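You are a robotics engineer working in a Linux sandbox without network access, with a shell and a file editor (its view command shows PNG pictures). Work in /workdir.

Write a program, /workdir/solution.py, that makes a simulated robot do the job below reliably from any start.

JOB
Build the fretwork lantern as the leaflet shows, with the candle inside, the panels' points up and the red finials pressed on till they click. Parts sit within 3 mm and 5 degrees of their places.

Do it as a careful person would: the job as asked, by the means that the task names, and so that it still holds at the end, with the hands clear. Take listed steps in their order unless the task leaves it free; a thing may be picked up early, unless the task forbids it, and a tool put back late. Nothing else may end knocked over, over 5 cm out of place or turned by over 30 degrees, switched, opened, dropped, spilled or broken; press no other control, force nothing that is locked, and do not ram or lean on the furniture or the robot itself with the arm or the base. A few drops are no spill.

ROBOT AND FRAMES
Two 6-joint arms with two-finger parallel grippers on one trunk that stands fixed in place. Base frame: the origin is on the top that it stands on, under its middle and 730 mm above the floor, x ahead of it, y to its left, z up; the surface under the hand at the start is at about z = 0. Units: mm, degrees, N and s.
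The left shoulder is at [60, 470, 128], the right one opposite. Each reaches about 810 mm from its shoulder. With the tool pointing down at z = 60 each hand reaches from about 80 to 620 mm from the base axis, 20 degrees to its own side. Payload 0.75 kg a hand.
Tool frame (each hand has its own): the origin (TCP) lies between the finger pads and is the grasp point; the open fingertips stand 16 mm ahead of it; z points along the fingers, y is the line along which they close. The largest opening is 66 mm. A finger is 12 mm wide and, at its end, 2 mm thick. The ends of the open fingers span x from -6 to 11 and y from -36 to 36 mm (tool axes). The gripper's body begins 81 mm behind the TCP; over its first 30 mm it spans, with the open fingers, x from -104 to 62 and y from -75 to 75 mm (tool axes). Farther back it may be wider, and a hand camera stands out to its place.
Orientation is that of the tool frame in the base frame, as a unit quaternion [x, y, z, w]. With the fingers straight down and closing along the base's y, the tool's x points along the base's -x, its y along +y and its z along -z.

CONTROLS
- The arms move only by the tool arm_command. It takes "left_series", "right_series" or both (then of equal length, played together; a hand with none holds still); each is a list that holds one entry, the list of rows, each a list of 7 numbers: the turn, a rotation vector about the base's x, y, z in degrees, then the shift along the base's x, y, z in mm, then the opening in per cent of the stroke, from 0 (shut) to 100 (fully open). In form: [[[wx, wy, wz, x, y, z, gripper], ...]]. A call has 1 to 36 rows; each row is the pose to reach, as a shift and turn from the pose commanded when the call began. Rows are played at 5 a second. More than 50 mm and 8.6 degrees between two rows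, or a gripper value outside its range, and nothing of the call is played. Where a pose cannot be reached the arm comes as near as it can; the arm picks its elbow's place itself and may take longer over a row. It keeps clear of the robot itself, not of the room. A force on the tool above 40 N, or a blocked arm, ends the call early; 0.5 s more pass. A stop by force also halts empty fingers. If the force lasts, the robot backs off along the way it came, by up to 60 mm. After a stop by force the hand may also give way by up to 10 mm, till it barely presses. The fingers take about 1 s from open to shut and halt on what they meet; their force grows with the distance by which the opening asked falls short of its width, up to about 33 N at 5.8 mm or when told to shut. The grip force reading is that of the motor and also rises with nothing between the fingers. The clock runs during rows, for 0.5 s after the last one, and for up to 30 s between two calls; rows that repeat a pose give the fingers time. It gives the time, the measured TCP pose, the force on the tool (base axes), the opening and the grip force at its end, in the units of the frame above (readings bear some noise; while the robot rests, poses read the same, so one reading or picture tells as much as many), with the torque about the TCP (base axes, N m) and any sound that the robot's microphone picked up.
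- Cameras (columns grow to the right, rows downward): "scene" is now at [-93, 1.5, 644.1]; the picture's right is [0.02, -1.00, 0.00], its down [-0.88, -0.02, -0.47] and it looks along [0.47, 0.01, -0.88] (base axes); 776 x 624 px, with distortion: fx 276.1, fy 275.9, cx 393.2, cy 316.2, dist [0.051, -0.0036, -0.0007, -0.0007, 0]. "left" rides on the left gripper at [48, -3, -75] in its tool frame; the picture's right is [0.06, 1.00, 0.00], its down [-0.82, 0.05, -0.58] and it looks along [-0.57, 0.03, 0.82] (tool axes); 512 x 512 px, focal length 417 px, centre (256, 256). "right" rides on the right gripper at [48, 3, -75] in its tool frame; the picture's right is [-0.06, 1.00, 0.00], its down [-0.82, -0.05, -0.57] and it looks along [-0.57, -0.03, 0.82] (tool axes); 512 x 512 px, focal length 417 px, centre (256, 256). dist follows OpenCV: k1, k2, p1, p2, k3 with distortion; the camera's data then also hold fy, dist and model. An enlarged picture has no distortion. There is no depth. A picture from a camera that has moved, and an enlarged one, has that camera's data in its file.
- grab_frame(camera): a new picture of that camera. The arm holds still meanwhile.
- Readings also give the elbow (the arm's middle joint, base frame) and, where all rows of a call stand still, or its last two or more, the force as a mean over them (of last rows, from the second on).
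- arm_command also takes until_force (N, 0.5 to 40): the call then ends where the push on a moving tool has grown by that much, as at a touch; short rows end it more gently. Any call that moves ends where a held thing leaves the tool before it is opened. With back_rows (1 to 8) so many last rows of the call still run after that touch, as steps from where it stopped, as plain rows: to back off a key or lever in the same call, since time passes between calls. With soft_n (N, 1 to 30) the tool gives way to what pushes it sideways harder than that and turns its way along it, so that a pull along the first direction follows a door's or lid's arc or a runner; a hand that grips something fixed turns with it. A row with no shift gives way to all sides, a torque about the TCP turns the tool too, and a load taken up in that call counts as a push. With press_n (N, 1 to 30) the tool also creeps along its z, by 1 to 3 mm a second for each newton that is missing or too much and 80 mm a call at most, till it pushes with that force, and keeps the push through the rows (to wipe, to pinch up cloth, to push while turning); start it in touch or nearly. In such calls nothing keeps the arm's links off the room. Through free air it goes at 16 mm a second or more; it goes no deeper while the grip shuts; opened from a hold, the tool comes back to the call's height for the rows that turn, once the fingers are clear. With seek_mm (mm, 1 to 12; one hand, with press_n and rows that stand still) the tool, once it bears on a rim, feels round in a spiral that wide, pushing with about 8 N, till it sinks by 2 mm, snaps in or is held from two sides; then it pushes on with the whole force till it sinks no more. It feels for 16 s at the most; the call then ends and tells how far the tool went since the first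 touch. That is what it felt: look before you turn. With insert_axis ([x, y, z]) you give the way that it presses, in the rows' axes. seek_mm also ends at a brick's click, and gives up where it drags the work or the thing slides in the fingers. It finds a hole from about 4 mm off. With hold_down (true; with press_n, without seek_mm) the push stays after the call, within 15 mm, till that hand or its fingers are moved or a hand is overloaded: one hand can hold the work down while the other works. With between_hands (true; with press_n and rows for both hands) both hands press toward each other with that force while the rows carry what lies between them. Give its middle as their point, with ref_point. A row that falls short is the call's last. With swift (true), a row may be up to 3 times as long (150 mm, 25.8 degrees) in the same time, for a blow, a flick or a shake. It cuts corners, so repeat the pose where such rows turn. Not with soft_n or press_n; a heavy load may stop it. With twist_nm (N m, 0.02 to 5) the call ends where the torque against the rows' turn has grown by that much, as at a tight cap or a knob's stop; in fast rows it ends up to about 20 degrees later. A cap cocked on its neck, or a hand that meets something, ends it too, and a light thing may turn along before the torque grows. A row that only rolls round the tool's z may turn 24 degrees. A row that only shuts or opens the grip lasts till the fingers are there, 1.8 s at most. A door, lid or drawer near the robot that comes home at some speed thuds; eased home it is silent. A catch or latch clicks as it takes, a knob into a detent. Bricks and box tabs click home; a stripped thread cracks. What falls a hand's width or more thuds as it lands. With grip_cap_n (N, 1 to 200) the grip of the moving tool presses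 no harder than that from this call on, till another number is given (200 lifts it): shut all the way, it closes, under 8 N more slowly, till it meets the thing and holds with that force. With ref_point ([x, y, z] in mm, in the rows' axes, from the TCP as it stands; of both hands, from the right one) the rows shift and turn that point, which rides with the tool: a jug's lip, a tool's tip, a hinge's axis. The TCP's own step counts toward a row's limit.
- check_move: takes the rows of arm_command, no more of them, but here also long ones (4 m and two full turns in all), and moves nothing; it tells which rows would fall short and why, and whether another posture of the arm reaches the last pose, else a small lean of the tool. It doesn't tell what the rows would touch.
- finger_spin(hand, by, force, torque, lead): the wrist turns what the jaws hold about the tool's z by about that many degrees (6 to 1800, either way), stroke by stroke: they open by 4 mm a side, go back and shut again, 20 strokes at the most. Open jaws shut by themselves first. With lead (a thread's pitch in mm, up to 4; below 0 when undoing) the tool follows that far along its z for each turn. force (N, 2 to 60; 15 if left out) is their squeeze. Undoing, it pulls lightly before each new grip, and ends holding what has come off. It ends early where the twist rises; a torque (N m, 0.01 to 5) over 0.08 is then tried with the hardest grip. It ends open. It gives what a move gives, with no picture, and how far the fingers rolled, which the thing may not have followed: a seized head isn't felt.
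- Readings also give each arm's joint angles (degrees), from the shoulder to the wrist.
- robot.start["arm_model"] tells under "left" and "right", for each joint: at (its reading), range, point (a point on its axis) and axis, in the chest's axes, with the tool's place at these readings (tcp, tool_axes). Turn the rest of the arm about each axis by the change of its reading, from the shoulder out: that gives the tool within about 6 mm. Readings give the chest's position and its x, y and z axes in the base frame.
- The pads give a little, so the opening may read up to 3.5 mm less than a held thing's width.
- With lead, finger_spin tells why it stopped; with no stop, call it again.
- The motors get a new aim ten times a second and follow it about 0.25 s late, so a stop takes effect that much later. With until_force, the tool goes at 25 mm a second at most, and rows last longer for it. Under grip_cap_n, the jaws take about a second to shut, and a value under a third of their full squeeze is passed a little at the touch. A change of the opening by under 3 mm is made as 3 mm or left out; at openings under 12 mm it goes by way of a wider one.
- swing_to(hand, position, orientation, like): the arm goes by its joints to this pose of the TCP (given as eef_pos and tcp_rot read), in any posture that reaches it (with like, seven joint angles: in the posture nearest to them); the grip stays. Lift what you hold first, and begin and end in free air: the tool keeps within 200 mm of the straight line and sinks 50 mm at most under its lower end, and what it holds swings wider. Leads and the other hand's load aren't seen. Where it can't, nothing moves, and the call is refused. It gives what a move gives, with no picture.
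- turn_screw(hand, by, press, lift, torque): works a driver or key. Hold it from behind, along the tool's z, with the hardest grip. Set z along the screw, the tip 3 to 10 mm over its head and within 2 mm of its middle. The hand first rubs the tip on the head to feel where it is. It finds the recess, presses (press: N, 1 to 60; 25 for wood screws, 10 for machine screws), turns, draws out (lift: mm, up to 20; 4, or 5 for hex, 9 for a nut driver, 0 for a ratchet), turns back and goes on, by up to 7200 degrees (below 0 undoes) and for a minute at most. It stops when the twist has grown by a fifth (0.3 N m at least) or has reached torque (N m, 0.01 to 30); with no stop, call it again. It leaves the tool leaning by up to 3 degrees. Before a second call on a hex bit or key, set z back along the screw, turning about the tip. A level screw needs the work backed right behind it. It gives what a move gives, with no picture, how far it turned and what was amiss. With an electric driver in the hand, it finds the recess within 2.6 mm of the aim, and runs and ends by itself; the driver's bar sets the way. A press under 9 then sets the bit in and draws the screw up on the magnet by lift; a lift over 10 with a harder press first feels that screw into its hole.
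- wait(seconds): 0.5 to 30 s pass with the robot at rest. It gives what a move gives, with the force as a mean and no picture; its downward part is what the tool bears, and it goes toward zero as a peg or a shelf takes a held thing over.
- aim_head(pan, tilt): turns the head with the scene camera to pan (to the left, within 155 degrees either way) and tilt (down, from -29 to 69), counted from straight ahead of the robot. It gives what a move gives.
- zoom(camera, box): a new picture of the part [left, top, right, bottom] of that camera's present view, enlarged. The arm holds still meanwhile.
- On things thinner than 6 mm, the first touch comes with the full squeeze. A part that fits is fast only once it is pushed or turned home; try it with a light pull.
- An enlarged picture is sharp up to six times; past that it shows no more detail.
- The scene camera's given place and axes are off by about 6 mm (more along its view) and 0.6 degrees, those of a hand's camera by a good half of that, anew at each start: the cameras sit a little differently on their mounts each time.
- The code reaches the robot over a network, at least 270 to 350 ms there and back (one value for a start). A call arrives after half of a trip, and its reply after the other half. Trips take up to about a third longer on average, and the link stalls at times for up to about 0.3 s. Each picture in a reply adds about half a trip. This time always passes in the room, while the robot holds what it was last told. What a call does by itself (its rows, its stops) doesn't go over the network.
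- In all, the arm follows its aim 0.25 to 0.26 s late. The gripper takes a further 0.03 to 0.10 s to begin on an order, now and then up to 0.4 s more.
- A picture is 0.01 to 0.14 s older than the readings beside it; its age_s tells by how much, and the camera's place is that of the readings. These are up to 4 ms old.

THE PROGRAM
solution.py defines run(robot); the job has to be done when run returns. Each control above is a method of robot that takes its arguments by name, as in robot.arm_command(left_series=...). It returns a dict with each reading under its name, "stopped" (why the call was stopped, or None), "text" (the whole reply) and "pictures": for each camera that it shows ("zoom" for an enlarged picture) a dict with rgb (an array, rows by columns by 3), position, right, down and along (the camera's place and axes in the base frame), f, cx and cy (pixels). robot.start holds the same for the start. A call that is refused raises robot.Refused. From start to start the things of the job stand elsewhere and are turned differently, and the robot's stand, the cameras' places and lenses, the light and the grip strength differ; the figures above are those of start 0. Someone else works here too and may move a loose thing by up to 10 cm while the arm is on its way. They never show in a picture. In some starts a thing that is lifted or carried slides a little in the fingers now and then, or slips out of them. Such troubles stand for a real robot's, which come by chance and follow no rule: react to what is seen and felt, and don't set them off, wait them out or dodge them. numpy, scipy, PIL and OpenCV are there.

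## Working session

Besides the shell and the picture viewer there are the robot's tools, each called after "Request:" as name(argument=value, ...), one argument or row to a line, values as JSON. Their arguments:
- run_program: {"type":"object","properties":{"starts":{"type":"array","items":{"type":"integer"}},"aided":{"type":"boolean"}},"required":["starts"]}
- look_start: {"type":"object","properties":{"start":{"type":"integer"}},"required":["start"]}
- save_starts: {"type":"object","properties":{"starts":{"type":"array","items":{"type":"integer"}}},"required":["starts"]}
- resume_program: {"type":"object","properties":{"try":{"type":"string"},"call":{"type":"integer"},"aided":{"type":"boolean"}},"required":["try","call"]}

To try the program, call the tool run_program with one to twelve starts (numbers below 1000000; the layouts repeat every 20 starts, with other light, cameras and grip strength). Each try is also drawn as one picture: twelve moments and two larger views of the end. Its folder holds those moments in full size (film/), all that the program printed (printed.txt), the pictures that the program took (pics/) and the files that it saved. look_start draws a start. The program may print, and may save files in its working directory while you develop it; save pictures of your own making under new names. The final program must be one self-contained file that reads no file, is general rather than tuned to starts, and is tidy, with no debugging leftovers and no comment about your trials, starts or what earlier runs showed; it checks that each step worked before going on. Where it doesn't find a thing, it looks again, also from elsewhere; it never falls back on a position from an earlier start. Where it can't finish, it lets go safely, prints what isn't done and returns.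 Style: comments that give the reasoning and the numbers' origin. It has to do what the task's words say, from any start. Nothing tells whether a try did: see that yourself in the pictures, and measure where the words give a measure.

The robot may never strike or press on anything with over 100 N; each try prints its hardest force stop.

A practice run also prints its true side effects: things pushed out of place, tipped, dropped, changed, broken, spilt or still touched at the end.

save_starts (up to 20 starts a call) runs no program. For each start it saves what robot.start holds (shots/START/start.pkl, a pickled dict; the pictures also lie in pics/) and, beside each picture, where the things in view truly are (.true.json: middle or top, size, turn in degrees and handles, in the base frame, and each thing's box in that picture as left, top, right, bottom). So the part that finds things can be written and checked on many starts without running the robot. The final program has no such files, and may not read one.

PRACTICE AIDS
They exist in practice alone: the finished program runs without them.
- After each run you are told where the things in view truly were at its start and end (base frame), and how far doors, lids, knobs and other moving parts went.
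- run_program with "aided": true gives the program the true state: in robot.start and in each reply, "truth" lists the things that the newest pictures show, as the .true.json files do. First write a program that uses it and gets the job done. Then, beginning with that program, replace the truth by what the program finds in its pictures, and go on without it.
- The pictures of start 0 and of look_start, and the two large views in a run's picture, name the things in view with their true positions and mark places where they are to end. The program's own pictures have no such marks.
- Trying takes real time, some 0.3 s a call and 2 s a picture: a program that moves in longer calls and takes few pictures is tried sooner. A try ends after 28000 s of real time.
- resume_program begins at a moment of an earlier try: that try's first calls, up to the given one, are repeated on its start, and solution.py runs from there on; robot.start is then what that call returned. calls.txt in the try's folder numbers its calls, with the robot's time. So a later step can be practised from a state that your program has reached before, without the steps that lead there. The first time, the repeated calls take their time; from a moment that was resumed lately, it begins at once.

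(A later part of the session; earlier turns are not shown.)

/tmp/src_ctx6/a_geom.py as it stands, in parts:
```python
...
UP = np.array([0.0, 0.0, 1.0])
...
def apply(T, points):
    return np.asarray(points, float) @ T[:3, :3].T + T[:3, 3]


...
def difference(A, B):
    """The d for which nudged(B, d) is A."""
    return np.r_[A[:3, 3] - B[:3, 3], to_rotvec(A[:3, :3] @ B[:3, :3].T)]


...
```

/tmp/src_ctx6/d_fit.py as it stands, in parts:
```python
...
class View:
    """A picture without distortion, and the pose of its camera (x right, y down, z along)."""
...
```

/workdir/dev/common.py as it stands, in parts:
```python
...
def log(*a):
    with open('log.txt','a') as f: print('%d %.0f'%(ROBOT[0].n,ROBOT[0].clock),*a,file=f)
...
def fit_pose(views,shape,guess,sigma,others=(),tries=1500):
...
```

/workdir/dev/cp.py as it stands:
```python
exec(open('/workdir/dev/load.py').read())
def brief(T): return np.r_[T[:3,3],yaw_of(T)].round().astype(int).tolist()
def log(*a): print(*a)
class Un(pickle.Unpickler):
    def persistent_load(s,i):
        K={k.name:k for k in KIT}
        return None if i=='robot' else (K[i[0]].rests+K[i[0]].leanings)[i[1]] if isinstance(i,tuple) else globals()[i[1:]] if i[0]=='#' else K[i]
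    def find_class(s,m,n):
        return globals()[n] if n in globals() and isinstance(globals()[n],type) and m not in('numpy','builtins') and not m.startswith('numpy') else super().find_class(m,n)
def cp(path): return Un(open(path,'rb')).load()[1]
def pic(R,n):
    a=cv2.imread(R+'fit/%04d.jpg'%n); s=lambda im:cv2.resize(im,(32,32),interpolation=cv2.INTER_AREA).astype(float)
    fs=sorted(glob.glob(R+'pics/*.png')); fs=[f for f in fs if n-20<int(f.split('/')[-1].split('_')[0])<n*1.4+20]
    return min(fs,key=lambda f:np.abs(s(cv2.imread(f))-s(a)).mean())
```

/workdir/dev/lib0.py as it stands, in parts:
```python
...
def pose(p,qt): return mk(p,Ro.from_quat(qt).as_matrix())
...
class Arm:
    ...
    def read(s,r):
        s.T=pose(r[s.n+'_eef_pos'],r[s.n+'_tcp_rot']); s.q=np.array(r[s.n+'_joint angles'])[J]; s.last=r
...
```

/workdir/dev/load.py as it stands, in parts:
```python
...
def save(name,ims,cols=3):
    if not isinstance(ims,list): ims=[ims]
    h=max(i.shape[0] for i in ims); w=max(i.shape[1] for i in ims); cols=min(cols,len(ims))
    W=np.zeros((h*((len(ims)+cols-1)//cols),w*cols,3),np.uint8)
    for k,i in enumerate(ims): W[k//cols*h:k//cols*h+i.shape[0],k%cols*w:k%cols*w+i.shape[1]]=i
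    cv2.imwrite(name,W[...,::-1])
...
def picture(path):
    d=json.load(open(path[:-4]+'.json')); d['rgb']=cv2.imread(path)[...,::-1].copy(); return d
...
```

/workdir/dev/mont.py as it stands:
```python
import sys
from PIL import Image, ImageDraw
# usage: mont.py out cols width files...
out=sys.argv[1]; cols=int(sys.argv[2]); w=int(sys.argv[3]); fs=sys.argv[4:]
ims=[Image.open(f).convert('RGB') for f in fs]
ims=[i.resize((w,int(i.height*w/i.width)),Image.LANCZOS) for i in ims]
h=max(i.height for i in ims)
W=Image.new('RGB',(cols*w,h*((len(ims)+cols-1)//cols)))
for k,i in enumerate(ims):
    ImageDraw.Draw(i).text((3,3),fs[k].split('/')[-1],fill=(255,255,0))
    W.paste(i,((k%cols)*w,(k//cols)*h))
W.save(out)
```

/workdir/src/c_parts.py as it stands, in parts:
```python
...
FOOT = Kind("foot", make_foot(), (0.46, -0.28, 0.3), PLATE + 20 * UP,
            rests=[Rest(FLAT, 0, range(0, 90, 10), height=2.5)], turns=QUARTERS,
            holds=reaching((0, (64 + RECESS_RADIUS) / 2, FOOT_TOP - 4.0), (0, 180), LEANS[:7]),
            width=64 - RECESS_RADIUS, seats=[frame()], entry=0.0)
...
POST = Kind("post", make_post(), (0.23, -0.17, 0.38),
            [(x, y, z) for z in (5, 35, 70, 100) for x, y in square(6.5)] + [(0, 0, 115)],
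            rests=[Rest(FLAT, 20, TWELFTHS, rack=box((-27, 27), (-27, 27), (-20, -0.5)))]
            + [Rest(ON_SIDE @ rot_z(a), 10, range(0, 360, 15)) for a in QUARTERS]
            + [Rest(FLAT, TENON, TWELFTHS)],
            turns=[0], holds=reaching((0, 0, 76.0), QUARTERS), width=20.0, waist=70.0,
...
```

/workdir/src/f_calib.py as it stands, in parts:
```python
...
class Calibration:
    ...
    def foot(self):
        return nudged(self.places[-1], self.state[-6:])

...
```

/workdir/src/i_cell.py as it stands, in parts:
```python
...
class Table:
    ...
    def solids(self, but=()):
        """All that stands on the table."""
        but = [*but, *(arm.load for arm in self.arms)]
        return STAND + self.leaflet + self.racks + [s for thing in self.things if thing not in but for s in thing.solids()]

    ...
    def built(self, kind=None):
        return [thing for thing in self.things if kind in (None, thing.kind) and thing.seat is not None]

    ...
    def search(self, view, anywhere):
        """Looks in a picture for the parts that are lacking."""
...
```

View /tmp/a.png

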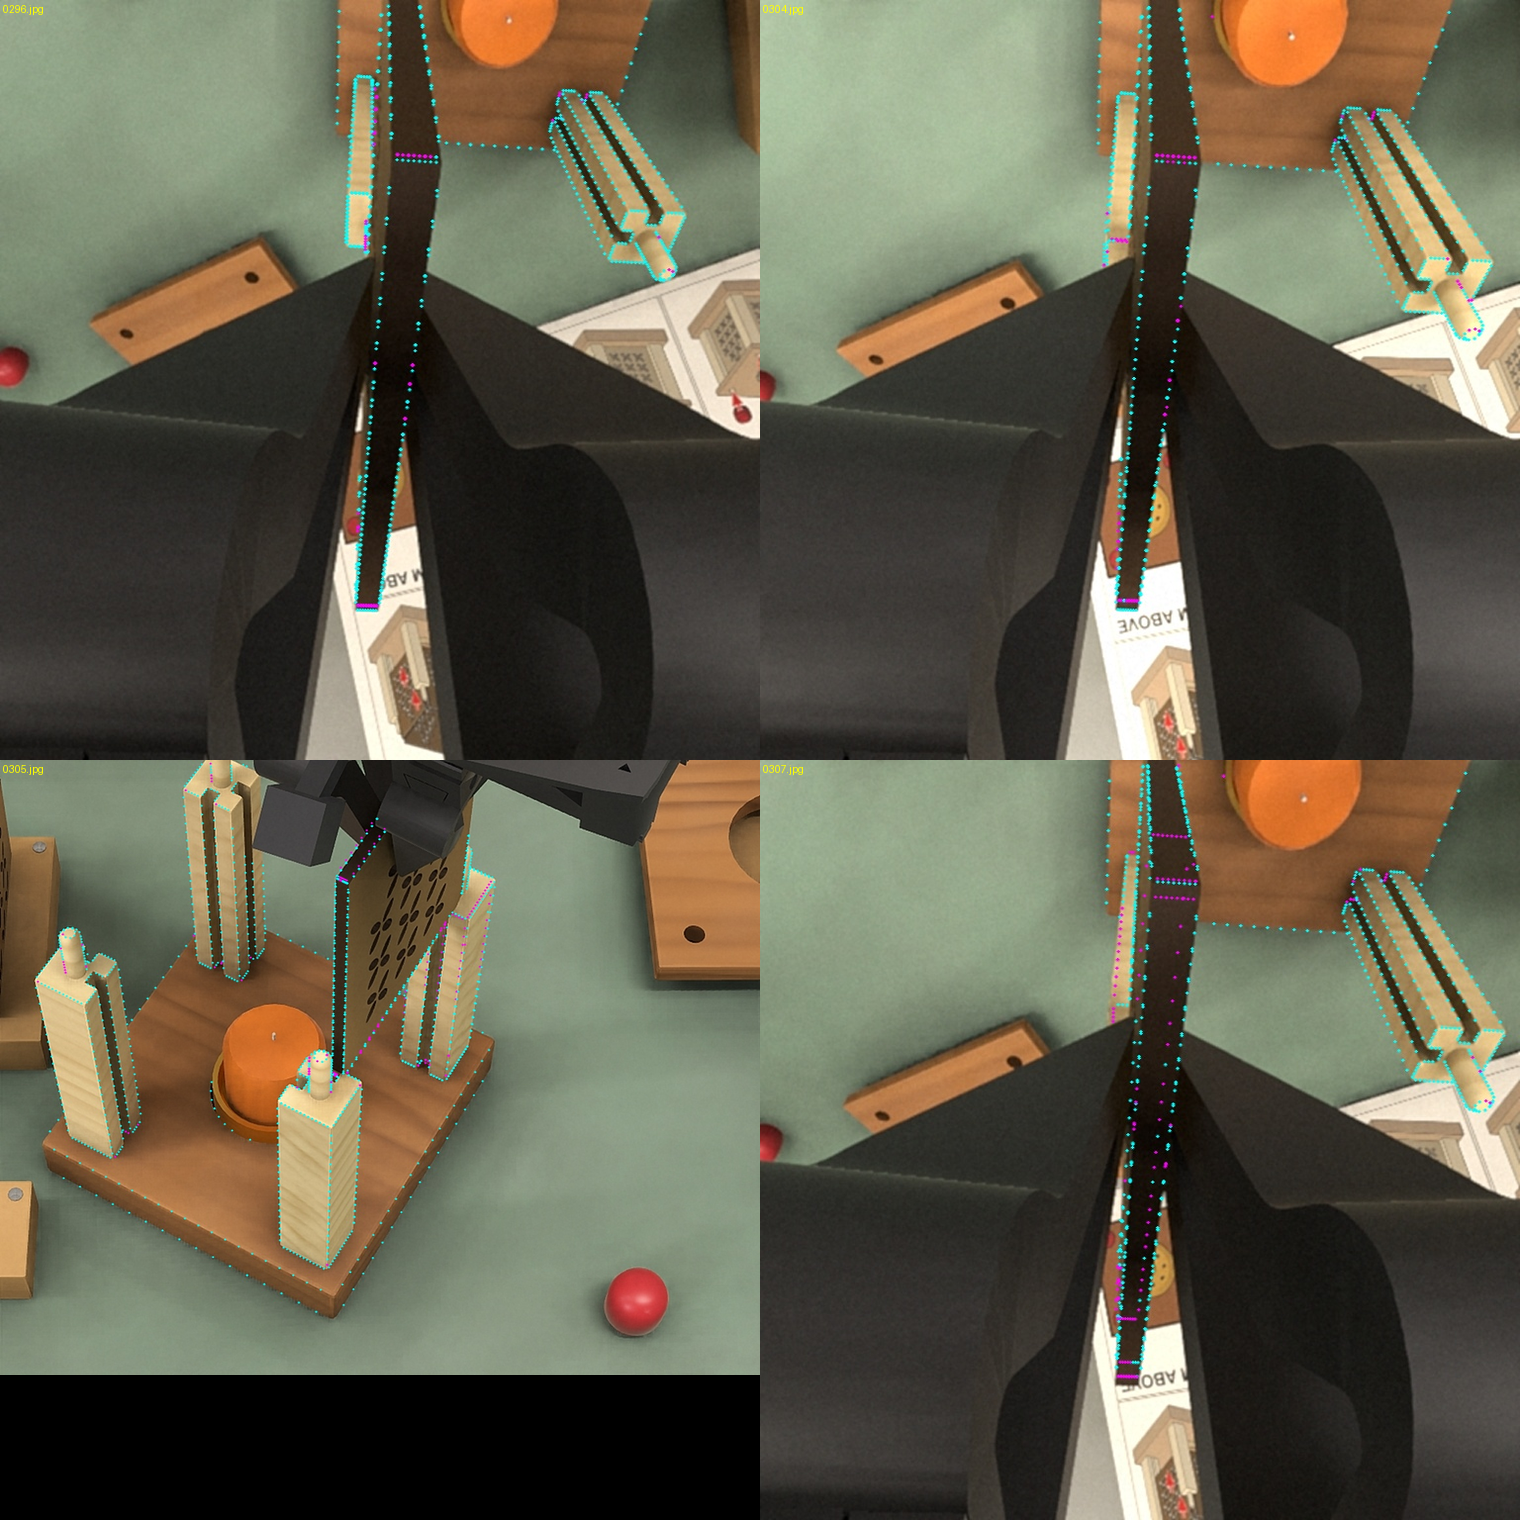

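```bash
cd /workdir && cat src/e_arm.py
```

```text
# ----------------------------------------------------------------------------
# An arm. Its joints read up to five degrees off and stick within a dead band, so every move
# is worked out in joint angles, corrected for both, and only then turned into rows.
# ----------------------------------------------------------------------------
class Trouble(Exception):
    """A step that didn't work out, in words."""


def wedge(*levels):
    """A finger's piece through (z, x from, x to, y from, y to), y counted outwards from the fingertip's face."""
    return Solid([(x, y, z) for z, x0, x1, y0, y1 in levels for x in (x0, x1) for y in (y0, y1)])


# The hand in its tool frame, measured in pictures from the other hand's camera.
FINGER = [wedge((16.3, -2, 9.3, -0.3, 2.6), (-37, -23, 19.5, 2.5, 27)),
          wedge((-37, -23, 19.5, 2.5, 27), (-52, -29, 29, 3.5, 29), (-80, -20, 20, 4.5, 29))]
HAND_BODY = [box((-37, 31), (-76, 76), (-116, -78)),        # the rail
             box((20, 62), (-9, 9), (-96, -72)),            # the camera
             box((-120, -36), (-24, 24), (-144, -92)),      # a bracket on the other side
             box((-39, 30), (-36, 36), (-228, -116))]       # the wrist
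PAD = np.array([3.5, 0.0, 12.0])        # where the fingers press on what they hold
TIP = np.array([3.5, 0.0, 16.3])        # the middle of the shut fingers' end


def fingers(tool, opening):
    return [(piece, tool @ np.diag([1.0, side, 1, 1]) @ frame([0, opening / 2, 0]))
            for side in (1, -1) for piece in FINGER]


class Arm:
    # Link lengths and the upper arm's crank (mm, degrees), fitted to the readings.
    UPPER, CRANK, FORE, HAND = 305.85, 11.21, 300.0, 199.7
    # Joint ranges with a margin. The waist is refused beyond -55 and 76 degrees ("would meet the
    # robot's body"), and the wrist is kept bent, away from the posture where two of its axes line up.
    LOW = np.array([-50.0, -95.0, 24.0, -150.0, 12.0, -170.0])
    HIGH = np.array([75.0, 68.0, 165.0, 150.0, 123.0, 170.0])
    STIFFNESS = np.array([1.0, 3.3, 2.3, 0.3, 0.65, 0.2])       # N m a degree, from the readings under load
    STROKE = 66.0

    def __init__(self, robot, name):
        self.robot, self.name = robot, name
        self.side = 1 if name == "right" else -1
        self.shoulder = np.array([60.0, -470.0 * self.side, 128.1])
        self.errors = np.zeros(15)      # of the joints' zeros, the camera's mount and the base's place
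        self._read(robot.start)
        self.mount = inv(self.forward(self.q)) @ View(robot.start["pictures"][name]).pose
        self.aim = self.q.copy()        # the joint angles last commanded
        self.aim_known = False
        self.asked = self.STROKE        # the opening last commanded
        self.snapped = False            # whether a snap has been heard
        self.load, self.hold = None, None       # the thing in the fingers, and its pose in the tool frame
        # A joint comes to rest at its aim, plus its droop, less its dead band in the way that it went.
        # Both are learnt on the move, from these typical values on.
        self.droop = np.array([0.0, 0.7, 0.6, 0.0, 0.0, 0.0])
        self.band = np.array([0.33, 0.62, 0.5, 0.16, 0.13, 0.33])
        self.doubt = np.array([np.diag([b, 0.25 * b]) ** 2 for b in self.band])

    # -- kinematics --
    def links(self, q):
        """The elbow, the wrist and the tool's pose for true joint angles."""
        R = rot_z(self.side * q[0])
        elbow = self.shoulder + R @ rot_y(q[1] + self.CRANK)[:, 2] * self.UPPER
        R = R @ rot_y(q[1] + q[2])
        wrist = elbow + R[:, 2] * self.FORE
        R = R @ rot_z(self.side * q[3]) @ rot_y(q[4]) @ rot_z(self.side * q[5])
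        return elbow, wrist, frame(wrist + R[:, 2] * self.HAND, R)

    def forward(self, q):
        return self.links(q)[2]

    def backward(self, T):
        """The true joint angles for a tool pose, or for many; not numbers where the arm is too short."""
        x, y, z = np.moveaxis(T[..., :3, 3] - self.HAND * T[..., :3, 2] - self.shoulder, -1, 0)
        bearing, slope, far = np.arctan2(y, x), np.arctan2(np.hypot(x, y), z), np.sqrt(x * x + y * y + z * z)
        with np.errstate(invalid="ignore"):
            upper = slope - np.arccos((self.UPPER ** 2 + far ** 2 - self.FORE ** 2) / (2 * self.UPPER * far))
            fore = slope + np.arccos((self.FORE ** 2 + far ** 2 - self.UPPER ** 2) / (2 * self.FORE * far))
        x, y, z = np.moveaxis(T[..., :3, :3], (-2, -1), (0, 1))         # the tool's axes, turned into the forearm's
        x, y = np.cos(bearing) * x + np.sin(bearing) * y, np.cos(bearing) * y - np.sin(bearing) * x
        x, z = np.cos(fore) * x - np.sin(fore) * z, np.sin(fore) * x + np.cos(fore) * z
        q = [self.side * bearing, upper, fore - upper, self.side * np.arctan2(y[2], x[2]),
             np.arccos(np.clip(z[2], -1, 1)), self.side * np.arctan2(z[1], -z[0])]
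        return np.degrees(np.stack(q, axis=-1)) + (0, -self.CRANK, self.CRANK, 0, 0, 0)

    def tool_at(self, q):
        """The tool's true pose at these readings."""
        return shifted(self.forward(q + self.errors[:6]), self.errors[12:])

    def camera_at(self, q, errors=None):
        errors = self.errors if errors is None else errors
        return shifted(self.forward(q + errors[:6]), errors[12:]) @ nudged(self.mount, errors[6:12])

    def readings(self, T):
        """The readings at which the tool truly is at T."""
        return self.backward(shifted(T, -self.errors[12:])) - self.errors[:6]

    def allows(self, q, margin):
        return ((q > self.LOW + margin) & (q < self.HIGH - margin)).all(axis=-1)

    def joints_for(self, T, margin=0.0):
        q = self.readings(T)
        return q if self.allows(q, margin) else None

    @property
    def tool(self):
        return self.tool_at(self.q)

    @property
    def carried(self):
        """The pose of the thing in the fingers."""
        return self.tool @ self.hold

    @property
    def pressure(self):
        """How hard the tool bears down on something, in N."""
        return self.reply[self.name + "_wrist_force"][2]

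    def solids(self):
        """The hand and the forearm, as something for the other arm to keep clear of."""
        elbow, wrist, _ = self.links(self.q + self.errors[:6])
        forearm = Solid([end + corner for end in (elbow, wrist) for corner in itertools.product((-40, 40), repeat=3)])
        return [(forearm, frame())] + [(piece, self.tool) for piece in HAND_BODY] + fingers(self.tool, self.opening)

    def viewpoints(self, points, near, far, rng):
        """Random postures from which the camera has one of the points in its picture, above the fingers."""
        poses = []
        for point in rng.choice(points, 1200):
            R = pointing(rng.uniform(-180, 180), rng.uniform(-25, 45), rng.uniform(-25, 25))
            sight = unit([rng.uniform(-0.15, 0.15), -0.3, 1.0]) * rng.uniform(near, far)
            poses.append(frame(point - R @ apply(self.mount, sight), R))
        q = self.readings(np.array(poses))
        return q[self.allows(q, 3.0)]

    # -- readings --
    def _read(self, reply):
        """The joints' readings are rounded to 0.1 degrees, which is a millimetre at the tool,
        so the three large joints are taken from the tool's position."""
        self.reply = reply
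        q = np.delete(np.array(reply[self.name + "_joint angles"], float), 2)
        here = self.forward(q)[:3, 3]
        J = np.array([self.forward(q + 0.1 * step)[:3, 3] - here for step in np.eye(6)[:3]]).T / 0.1
        q[:3] += np.linalg.solve(J.T @ J + np.eye(3), J.T @ (reply[self.name + "_eef_pos"] - here))
        self.q = q
        self.opening = reply[self.name + "_opening"]

    def look(self):
        view = View(self.robot.grab_frame(camera=self.name)["pictures"][self.name])
        view.q = self.q = self.backward(view.pose @ inv(self.mount))
        view.pose = self.camera_at(view.q)
        view.tool = self.tool_at(view.q)
        view.screens = fingers(view.tool, self.opening)
        return view

    # -- moves --
    def play(self, aims):
        """Commands these joint angles, one row each."""
        for first in range(0, len(aims), 36):
            part, start = np.array(aims[first:first + 36]), self.forward(self.aim)
            share = min(100 * self.asked / self.STROKE, 100.0)
            rows = [np.r_[np.roll(difference(self.forward(a), start), 3), share].tolist() for a in part]
            try:
                self._read(self.robot.arm_command(**{self.name + "_series": [rows]}))
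            except self.robot.Refused as refusal:
                self.lose_aim()
                raise Trouble(f"the {self.name} arm refused a move: {refusal}") from None
            self.aim = part[-1].copy()
            self.snapped |= "heard:" in self.reply["text"] and "snap" in self.reply["text"]
            if self.reply["stopped"] or "out of reach" in self.reply["text"]:
                self.lose_aim()
                raise Trouble(f"the {self.name} arm was stopped: {self.reply['stopped'] or 'out of reach'}")

    def lose_aim(self):
        """After a stop, the command lies somewhere near the arm."""
        self.aim, self.aim_known = self.q - self.droop, False

    def fix_aim(self):
        """Rows count from a command that can't be read; swing_to, in free air, sets it to a known pose."""
        if not self.aim_known:
            aim = np.clip(self.q - self.droop, self.LOW, self.HIGH)
            T = self.forward(aim)
            try:
                self._read(self.robot.swing_to(hand=self.name, position=T[:3, 3].tolist(),
                                               orientation=Rotation.from_matrix(T[:3, :3]).as_quat().tolist(),
                                               like=np.insert(aim, 2, 0).tolist()))
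                self.aim, self.aim_known = aim, not self.reply["stopped"]
            except self.robot.Refused:
                pass

    def follow(self, path, free=True):
        """Takes the joints through the readings in path, each aim a dead band ahead of its joint.
        After some rows of rest the aims drop back to the middle of the bands, where the joints don't creep.
        A free move touches nothing, so its end tells of droop and bands."""
        before, path = self.q, np.array(path)
        busy = np.abs(path - before).max(axis=0) > 0.1 * self.band
        way, aims = np.zeros(6), []
        for q, step in zip(path, np.diff(np.vstack([before, path]), axis=0)):
            way = np.where(busy & (np.abs(step) > 1e-4), np.sign(step), way)
            aims.append(q - self.droop + way * self.band)
        self.play(aims + aims[-1:] * 3 + [path[-1] - self.droop])
        if free:
            travel = min(np.abs(path[-1] - before).max() / 20, 1.0)
            for j in np.flatnonzero(way):       # a Kalman step for each joint that was sent somewhere
                P = self.doubt[j] + np.diag([0.03 + 0.6 * travel, 0.01 + 0.06 * travel]) ** 2 * self.band[j] ** 2
                H = np.array([1.0, -way[j]])
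                gain = P @ H / (H @ P @ H + 0.03 ** 2 + (0.12 * self.band[j]) ** 2)
                change = gain * (self.q[j] - path[-1, j])
                self.droop[j] += change[0]
                self.band[j] = np.clip(self.band[j] + change[1], 0.06, 1.2)
                self.doubt[j] = P - np.outer(gain, H @ P)

    def between(self, a, b, pace):
        """Joint angles from a to b, easing in and out, with at most pace mm a row."""
        poses = [self.forward(a + (b - a) * t) for t in np.linspace(0, 1, 9)]
        steps = np.array([difference(B, A) for A, B in zip(poses, poses[1:])])
        need = 8 * max(np.linalg.norm(steps[:, :3], axis=1).max() / pace,
                       np.linalg.norm(steps[:, 3:], axis=1).max() / 6.5)
        speed = np.r_[0.4, np.ones(max(int(np.ceil(need - 1)), 0)), 0.45, 0.15]
        return a + (b - a) * (np.cumsum(speed) / speed.sum())[:, None]

    def slide(self, T, pace, free=True):
        """Moves the tool along the straight line to T, at pace mm a row."""
        start = self.tool
        d = difference(T, start)
        n = int(max(1, np.ceil(norm(d[:3]) / pace), np.ceil(norm(d[3:]) / 5)))
        path = self.readings(np.array([nudged(start, d * k / n) for k in range(1, n + 1)]))
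        if not self.allows(path, -1.5).all():
            raise Trouble(f"the {self.name} arm can't reach that far")
        self.follow(path, free)

    def settle(self, T, point, within, tries):
        """Brings the tool to T in small steps, till the given point of it (tool frame) is that near."""
        for _ in range(tries):
            log('      settle', apply(self.tool, point) - apply(T, point), difference(self.tool, T)[3:], self.q - self.readings(T))  # dev
            if norm(apply(self.tool, point) - apply(T, point)) < within and norm(difference(self.tool, T)[3:]) < 0.6:
                return
            self.slide(T, pace=5.0)

    def bear(self, q, point, force):
        """Presses straight down with a point of the tool that touches something at the readings q.
        Each joint is aimed beyond by what it gives under that force; a plain aim below would make the tool skid."""
        heights = [apply(self.forward(q + 0.01 * step), point)[2] for step in np.vstack([np.zeros(6), np.eye(6)])]
        levers = np.degrees((np.array(heights[1:]) - heights[0]) / 0.01) / 1000       # m
        self.follow(np.linspace(self.aim + self.droop, q - force * levers / self.STIFFNESS, 5)[1:], free=False)

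    def draw_back(self, far):
        """Draws the tool back along its fingers, or as nearly so as the joints allow."""
        T = self.tool
        for way in (-T[:3, 2], unit(UP - T[:3, 2]), UP):
            if self.joints_for(shifted(T, far * way)) is not None:
                return self.slide(shifted(T, far * way), pace=8, free=False)

    def relax(self):
        """Takes the command back to where the arm is, so that it no longer presses."""
        self.play([self.q - self.droop] * 2)

    def grip(self, opening):
        self.asked = opening
        self.relax()
```

```bash
cd /workdir && cat > dev/entries.py <<'EOF'
import re,glob,sys,numpy as np
np.set_printoptions(precision=1,suppress=True,linewidth=200)
num=lambda s:[float(x) for x in re.findall(r'-?\d+\.?\d*(?:e-?\d+)?',s)]
want=sys.argv[1]; rows=[]
for f in sorted(sum([glob.glob('/workdir/runs/%s_*/log.txt'%r) for r in sys.argv[2:]],[])):
    L=open(f).read().split('\n'); kind=None
    for i,l in enumerate(L):
        m=re.match(r'\d+ \d+ (\w+) (direct|RELAY|ASIDE) (\w+)',l)
        if m: kind=m.group(1); yaw=num(l)[-1]; lean=int(l.split('lean')[1].split()[0]); arm=m.group(3)
        if kind==want and ' try ' in l and int(l.split()[3])>0:
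            v=num(l.split('miss')[1]); nxt=[x for x in L[i+1:i+3] if x][:1]
            c,s=np.cos(np.radians(yaw)),np.sin(np.radians(yaw))
            ok=bool(nxt) and ' lower ' in nxt[0]
            dev=[];j=i+1
            while ok and j<len(L) and not re.search('left at|TROUBLE|direct',L[j]):
                if ' lower ' in L[j]: w=num(L[j].split('lower')[1]); dev.append((np.hypot(w[2],w[3]),w[4]-w[0],w[-1]))
                j+=1
            rows.append((f.split('/')[-2],l.split()[0],arm,lean,ok,v[0]*c+v[1]*s,-v[0]*s+v[1]*c,v[2],v[3],v[6],v[9],np.max(dev,axis=0) if dev else np.zeros(3),'TROUBLE' in L[min(j,len(L)-1)] and ok))
A=[r for r in rows if r[4]]; print(len(A),'accepted',len(rows)-len(A),'rejected')
for name,k in (('along',5),('across',6),('zmax',8),('yaw',9),('F',10)): print(name,np.percentile([r[k] for r in A],[0,2,5,25,50,75,95,98,100]))
print('lower lateral/lag/F',*[np.percentile([r[11][k] for r in A],[50,75,90,95,98,100]) for k in range(3)])
for r in A:
    if r[-1] or r[11][0]>3 or r[11][1]>4.5 or np.hypot(r[5],r[6])>1.8: print(*r[:4],np.array(r[5:11]),r[11],r[-1])
R=[r for r in rows if not r[4]]
if R:
    for name,k in (('along',5),('across',6),('zmax',8),('F',10)): print('rej',name,np.percentile([r[k] for r in R],[0,5,25,50,75,95,100]))
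EOF
python3 dev/entries.py panel 030 031 032 036 037
```

```text
125 accepted 52 rejected
along [-3.2 -2.4 -1.8 -0.8 -0.   0.8  1.5  1.7  3.5]
across [-2.3 -1.7 -1.5 -0.6 -0.1  0.5  1.   1.5  2.9]
zmax [-13.4  -9.2  -7.7  -5.4  -4.4  -3.4  -2.2  -2.1  -2.1]
yaw [-1.1 -0.7 -0.4 -0.1 -0.   0.1  0.4  0.5  0.7]
F [-2.1 -1.8 -1.4 -0.6  0.   0.6  1.4  1.7  3.2]
lower lateral/lag/F [ 1.8  2.2  2.8  3.6  5.  12.1] [ 1.4  2.2  3.3  4.2  7.5 15.2] [ 3.1  4.4  6.   6.9  9.1 10.1]
030_start17 356 left 10 [-0.8 -2.  -4.8 -4.6  0.1  0.6] [3.3 2.2 1. ] False
030_start2 338 left 10 [ 0.4  1.  -5.  -5.   0.1 -1. ] [ 3.7  2.2 10.1] False
030_start7 345 left 10 [ 0.4 -0.4 -5.8 -5.7  0.1  0.3] [ 3.1 -0.1  1.1] False
030_start8 312 left 10 [ 1.5 -1.5 -6.5 -6.4  0.2 -0.4] [ 1.6 -0.1  3.1] False
032_start13 281 left 10 [-1.7  2.9 -8.5 -8.5  0.2 -1.6] [ 2.3  1.  -0.4] False
032_start13 355 left 10 [-2.1  0.3 -3.2 -2.6 -0.2 -0.8] [ 2.5 -0.1  6.5] False
032_start34 286 left 10 [-2.2 -1.7 -8.5 -7.8 -0.1 -1.2] [1.9 0.7 0.9] False
032_start37 444 left 10 [-1.7  0.6 -5.8 -5.7  0.3 -0.7] [2.5 1.8 0.6] False
032_start37 472 left 10 [-2.9  0.5 -4.3 -4.3  0.7 -0.7] [3.8 2.3 0. ] False
037_start13 251 left 10 [-2.5 -2.3 -5.9 -4.4  0.4 -0.9] [3.7 2.8 9.1] False
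037_start25 305 left 10 [ 3.5 -1.2 -3.1 -2.7  0.3  3.2] [ 5.9 11.6  5.9] True
037_start37 359 left 10 [-2.1 -0.3 -2.6 -2.2 -0.4 -0.3] [1.6 1.6 1.7] False
037_start39 403 left 10 [-1.9  1.3 -2.2 -2.1 -0.5  0.2] [1.6 0.8 2.4] False
037_start42 277 left 10 [-1.  -0.6 -5.  -4.8 -0.2  0.6] [4.1 5.4 6.5] False
037_start42 338 left 10 [-0.7  0.4 -4.9 -4.7  0.2 -0.3] [3.5 5.6 9. ] False
037_start42 373 left 0 [ 1.9  0.5 -3.  -3.  -0.  -0.2] [1.3 1.4 3.7] False
037_start43 333 left 10 [ 1.9 -0.4 -2.7 -2.4  0.4  0.8] [1.2 1.  4.3] False
037_start47 398 left 10 [-1.  -0.7 -6.4 -6.3 -0.3  0.2] [3.  1.4 3.3] False
037_start49 578 left 10 [-0.7 -0.  -3.6 -3.5  0.5  0.9] [1.7 4.9 0.2] False
037_start49 666 left 10 [-1.4  1.7 -3.3 -3.2  0.1  0. ] [2.  0.4 1.2] False
037_start50 330 left 20 [-1.6 -1.5 -3.7 -3.5 -1.   1.7] [12.1 15.2  9.7] True
037_start50 427 left 10 [ -3.2   2.1 -15.3 -13.4  -0.1   1.9] [7.7 9.3 4.2] True
037_start8 308 left 0 [-1.4 -1.7 -2.7 -2.5  0.5  0. ] [1.7 1.6 6.5] False
rej along [-2.8 -2.6 -1.2 -0.1  0.6  1.8  3.1]
rej across [-4.2 -3.  -1.9  0.1  1.8  2.7  3.5]
rej zmax [-1.9 -1.4 -0.4 -0.1  0.3  1.   2.8]
rej F [-1.1 -0.2  1.8  3.3  4.6  6.4  7.8]
```

```bash
cd /workdir && F=runs/037_start50/fit; python3 dev/mont.py /tmp/a.png 2 760 $F/0329.jpg $F/0330.jpg $F/0332.jpg $F/0333.jpg; grep -E "^(320|329|330|332|333) " runs/037_start50/fits.txt | cut -c1-190; awk '$1>=321 && $1<=336' runs/037_start50/plays.txt
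```

```text
320 lantern 0.91 320:251/277 moved [-0.52  0.19 -0.51 -0.07 -0.   -0.03] sd [0.14 0.19 0.22 0.08 0.06 0.06]
320 panel 0.96 320:128/133 - moved [-0.06  0.05 -0.02  0.01  0.    0.03] sd [0.77 0.21 0.47 0.12 0.45 0.06]
320 post 0.98 320:15/15 321:127/130 moved [ 0.14 -0.06 -0.01  0.   -0.02  0.16] sd [0.15 0.09 0.1  0.07 0.1  0.31]
320 post 0.95 320:49/52 321:106/112 moved [ 0.29  0.    0.   -0.   -0.13 -0.33] sd [0.2  0.09 0.1  0.06 0.12 0.31]
330 lantern 0.58 330:285/467 moved [ 0.06 -0.04  0.   -0.    0.   -0.05] sd [0.08 0.04 0.03 0.02 0.02 0.04]
329 lantern 0.88 329:185/208 moved [-0.83 -0.05 -0.3  -0.05 -0.03  0.08] sd [0.13 0.17 0.21 0.08 0.06 0.06]
330 lantern 0.60 330:300/477 moved [-0.2  -0.06  0.65 -0.03 -0.1  -0.02] sd [0.18 0.06 0.31 0.05 0.07 0.04]
329 panel 0.95 329:127/135 - moved [ 0.14 -0.28  0.34  0.04  0.49 -0.05] sd [0.78 0.21 0.46 0.12 0.45 0.06]
329 post 0.88 329:4/6 330:82/92 moved [ 0.04 -0.14  0.    0.82 -0.72 -0.13] sd [0.17 0.1  0.1  0.1  0.18 0.34]
329 post 0.94 329:47/50 330:104/112 moved [ 0.11  0.02  0.    0.01 -0.08 -0.18] sd [0.2  0.09 0.09 0.07 0.12 0.29]
333 lantern 0.64 333:318/478 moved [-0.65 -0.12  0.   -0.01  0.   -0.5 ] sd [0.08 0.04 0.03 0.02 0.02 0.04]
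332 lantern 0.94 332:187/199 moved [-0.16  0.38 -0.36 -0.06 -0.09  0.3 ] sd [0.12 0.17 0.21 0.08 0.06 0.06]
333 lantern 0.64 333:322/483 moved [-0.16 -0.05  0.27 -0.04  0.02  0.  ] sd [0.18 0.07 0.31 0.04 0.07 0.04]
332 panel 0.79 332:106/135 - moved [-0.03  0.01  0.    0.06  0.07  0.18] sd [0.79 0.21 0.48 0.12 0.46 0.06]
332 panel 0.85 332:113/132 - moved [-3.1   0.8   2.75  0.77  2.8   0.18] sd [3.42 0.86 1.24 0.52 2.07 0.07]
332 panel 0.83 332:114/137 - moved [ 1.23 -0.31  1.25  0.31  1.01  0.17] sd [2.25 0.57 0.62 0.37 1.44 0.07]
332 panel 0.82 332:106/130 - moved [ 3.67 -0.96  2.75  0.05 -0.01  0.14] sd [2.35 0.59 0.7  0.39 1.49 0.07]
322 -1 71.891 28.612 45.482 -18.504 98.589 -125.007 71.892 29.605 46.463 -18.5 98.5 -125.0 -0.5 2.4 -1.6 -0.01 -0.03 0.01
323 -1 71.988 28.88 45.266 -18.505 98.567 -125.057 71.888 29.78 46.101 -18.4 98.5 -125.1 0.7 -2.1 1.3 0.03 0.0 -0.02
324 -1 72.057 27.696 51.78 -18.464 93.601 -123.466 72.224 28.824 52.194 -18.4 94.1 -123.6 -1.1 4.1 -2.3 -0.02 -0.04 -0.01
325 -1 71.962 27.661 52.054 -18.488 93.407 -123.416 72.191 28.797 52.38 -18.6 93.6 -123.6 0.9 0.4 -0.8 0.0 0.0 -0.06
326 -1 71.913 27.661 52.14 -18.45 93.381 -123.383 72.09 28.778 53.192 -18.5 93.4 -123.2 -0.8 2.0 -1.4 0.04 -0.04 0.03
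327 -1 71.911 27.301 54.381 -18.462 91.429 -122.837 72.085 28.034 54.938 -18.5 91.6 -122.8 -1.4 3.9 -1.3 -0.03 0.0 0.03
328 -1 71.911 27.21 55.109 -18.473 90.823 -122.641 71.894 28.205 55.269 -18.5 91.2 -122.7 0.2 1.9 1.7 0.08 0.05 -0.02
331 -1 72.181 26.671 58.082 -19.035 88.398 -121.623 71.818 27.678 58.022 -19.5 88.5 -121.8 2.2 -0.3 1.9 -0.03 -0.05 -0.02
334 -1 73.21 25.134 63.31 -21.895 83.743 -119.116 72.332 25.48 63.4 -22.4 83.6 -119.3 2.8 0.3 2.2 -0.04 0.06 -0.02
335 -1 73.21 25.285 66.887 -22.194 80.272 -117.722 72.959 26.39 67.335 -22.5 80.2 -117.7 1.3 -0.7 1.8 0.07 0.08 0.0
336 -1 73.21 25.954 71.174 -22.738 75.671 -115.8 73.163 26.075 70.952 -23.4 75.8 -115.8 1.4 -0.2 9.7 -0.03 -0.05 0.01
```

View /tmp/a.png

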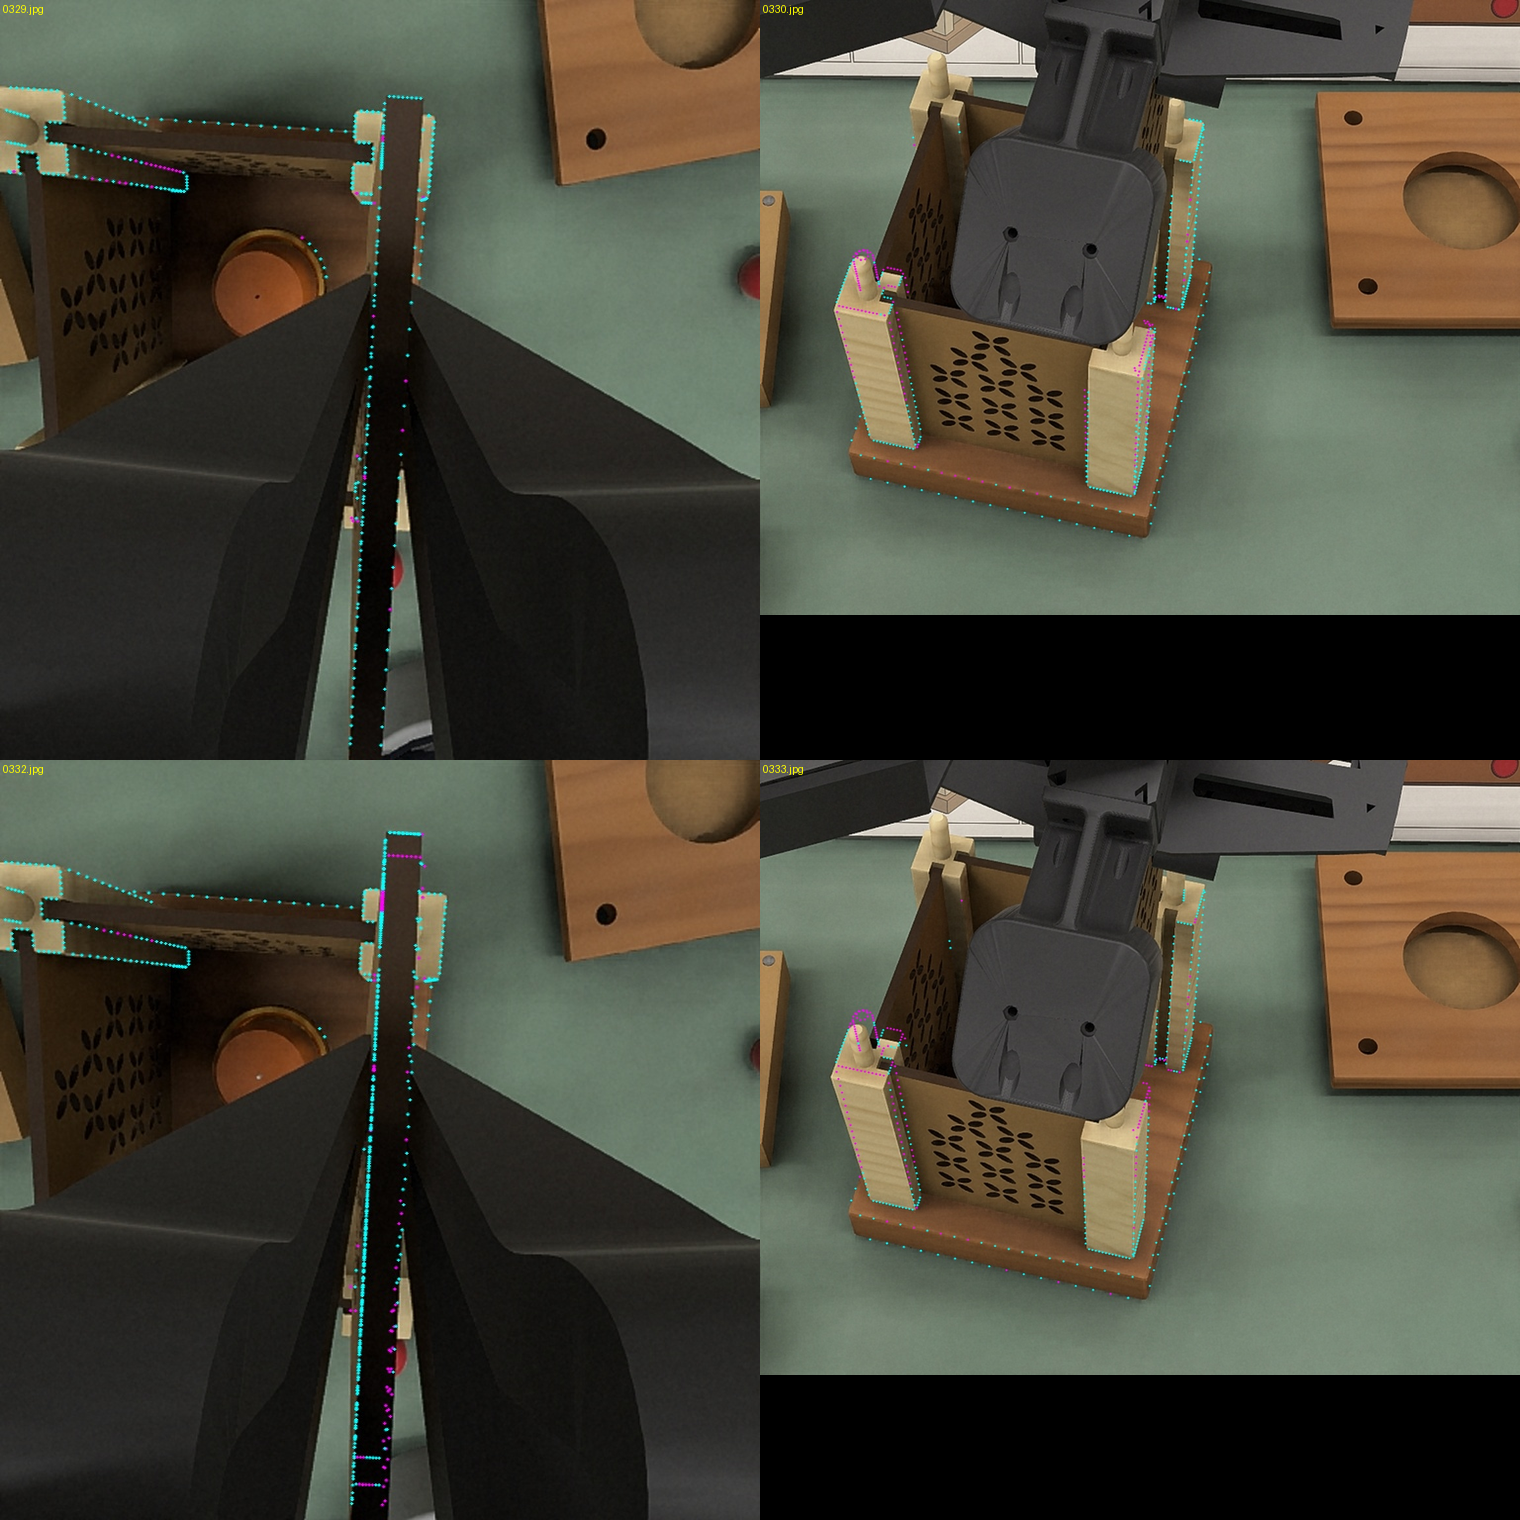

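```bash
cd /workdir && ls runs/037_start50/*.pkl | tr '\n' ' '; cat > /tmp/t3.py <<'EOF'
exec(open('/workdir/dev/cp.py').read())
R='/workdir/runs/037_start50/'
job=cp(R+'cp_install9.pkl')
ims=[]
for n in (310,321,330,333,338):
    f=pic(R,n); v=View(picture(f)); v.pose=job.head.pose
    ff=fit_pose([v],FOOT.shape,job.foot.pose,[3,3,1,.5,.5,2],job.solids(but=[job.foot]),3000)
    print(n,f.split('/')[-1],'foot',round(ff.support,2),difference(ff.pose,job.foot.pose))
    for p in job.built(POST):
        g=ff.pose@p.seat
        q=fit_pose([v],POST.shape,g,[.4,.4,.3,2,2,1.5],job.solids(but=[p]),4000)
        print('    post',g[:2,3].round(),round(q.support,2),q.count,difference(q.pose,g),'top',apply(q.pose,105*UP)-apply(g,105*UP))
    ims.append(v.rgb)
save('/tmp/a.png',ims[1:],2)
EOF
python3 /tmp/t3.py
```

```text
runs/037_start50/cp_find_foot0.pkl runs/037_start50/cp_find_kit0.pkl runs/037_start50/cp_install1.pkl runs/037_start50/cp_install2.pkl runs/037_start50/cp_install3.pkl runs/037_start50/cp_install4.pkl runs/037_start50/cp_install5.pkl runs/037_start50/cp_install6.pkl runs/037_start50/cp_install7.pkl runs/037_start50/cp_install8.pkl runs/037_start50/cp_install9.pkl runs/037_start50/cp_place_foot0.pkl runs/037_start50/ov13.pkl runs/037_start50/ov347.pkl runs/037_start50/ov356.pkl runs/037_start50/ov382.pkl runs/037_start50/ov391.pkl runs/037_start50/ov443.pkl runs/037_start50/ov452.pkl runs/037_start50/ov461.pkl runs/037_start50/ov49.pkl 310 349_zoom.png foot 0.92 [ 0.14 -0.18 -0.07 -0.11 -0.18 -0.18]
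    post [220.  -2.] 0.95 160 [ 0.04 -0.01  0.01  0.22  0.16  0.12] top [ 0.33 -0.41  0.01]
    post [332.  64.] 0.09 118 [ 0.01 -0.03  0.    1.45  0.24  0.3 ] top [ 0.45 -2.7  -0.03]
    post [309. -25.] 0.48 217 [ 0.14  0.22  0.03 -0.09 -2.53  0.04] top [-4.48  0.37 -0.09]
    post [243.  87.] 0.86 152 [-0.    0.1   0.01  0.03  0.1  -0.29] top [0.18 0.05 0.01]
321 361_zoom.png foot 0.89 [ 0.19 -0.16 -0.09 -0.1  -0.16 -0.18]
    post [220.  -2.] 0.95 160 [0.06 0.01 0.02 0.21 0.12 0.15] top [ 0.28 -0.38  0.02]
    post [332.  64.] 0.81 139 [ 0.12  0.04  0.05  0.08 -0.03  0.33] top [ 0.07 -0.1   0.05]
    post [309. -25.] 0.57 236 [ 0.48  0.15  0.16  0.05 -0.29 -0.17] top [-0.04  0.06  0.16]
    post [243.  87.] 0.95 150 [ 0.03  0.13  0.02  0.04  0.05 -0.22] top [0.12 0.06 0.02]
330 370_zoom.png foot 0.91 [ 0.04 -0.25 -0.05 -0.1  -0.16 -0.17]
    post [220.  -2.] 0.73 162 [-0.01 -0.07 -0.01  0.79 -1.68 -0.15] top [-3.09 -1.5  -0.08]
    post [332.  64.] 0.74 140 [-0.05  0.01 -0.    0.05  0.1   0.56] top [ 0.14 -0.08 -0.  ]
    post [309. -25.] 0.71 236 [ 0.46  0.18  0.14  0.08 -0.14 -0.11] top [0.19 0.04 0.14]
    post [243.  87.] 0.94 161 [-0.    0.12  0.02 -0.3  -1.03 -0.14] top [-1.89  0.67 -0.01]
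333 373_zoom.png foot 0.86 [-0.45 -0.44 -0.1  -0.09 -0.22 -0.43]
    post [220.  -2.] 0.68 167 [-0.03  0.04 -0.03 -0.6  -3.86  0.03] top [-7.1   1.13 -0.31]
    post [332.  64.] 0.77 181 [-0.05  0.06 -0.01  0.16  0.09  0.36] top [ 0.11 -0.23 -0.01]
    post [308. -26.] 0.7 236 [ 0.41  0.17  0.14  0.07 -0.1   0.01] top [0.23 0.04 0.14]
    post [243.  87.] 0.94 160 [-0.02  0.17  0.02 -0.79 -2.39 -0.25] top [-4.4   1.64 -0.1 ]
338 379_zoom.png foot 0.21 [-0.72 -3.66 -0.08  0.06  0.    3.63]
    post [222. -10.] 0.31 162 [ 0.08 -0.12  0.02  4.13  0.73  0.51] top [ 1.45 -7.68 -0.27]
    post [329.  64.] 0.13 178 [-0.14  0.46 -0.03  0.09 -0.14 -1.11] top [-0.4   0.29 -0.03]
    post [312. -26.] 0.11 219 [ 0.18 -0.07  0.06  1.93 -0.38  0.53] top [-0.5  -3.61 -0.01]
    post [239.  81.] 0.22 166 [ 0.02 -0.32 -0.01  2.94 -1.22 -0.19] top [-2.23 -5.7  -0.2 ]
```

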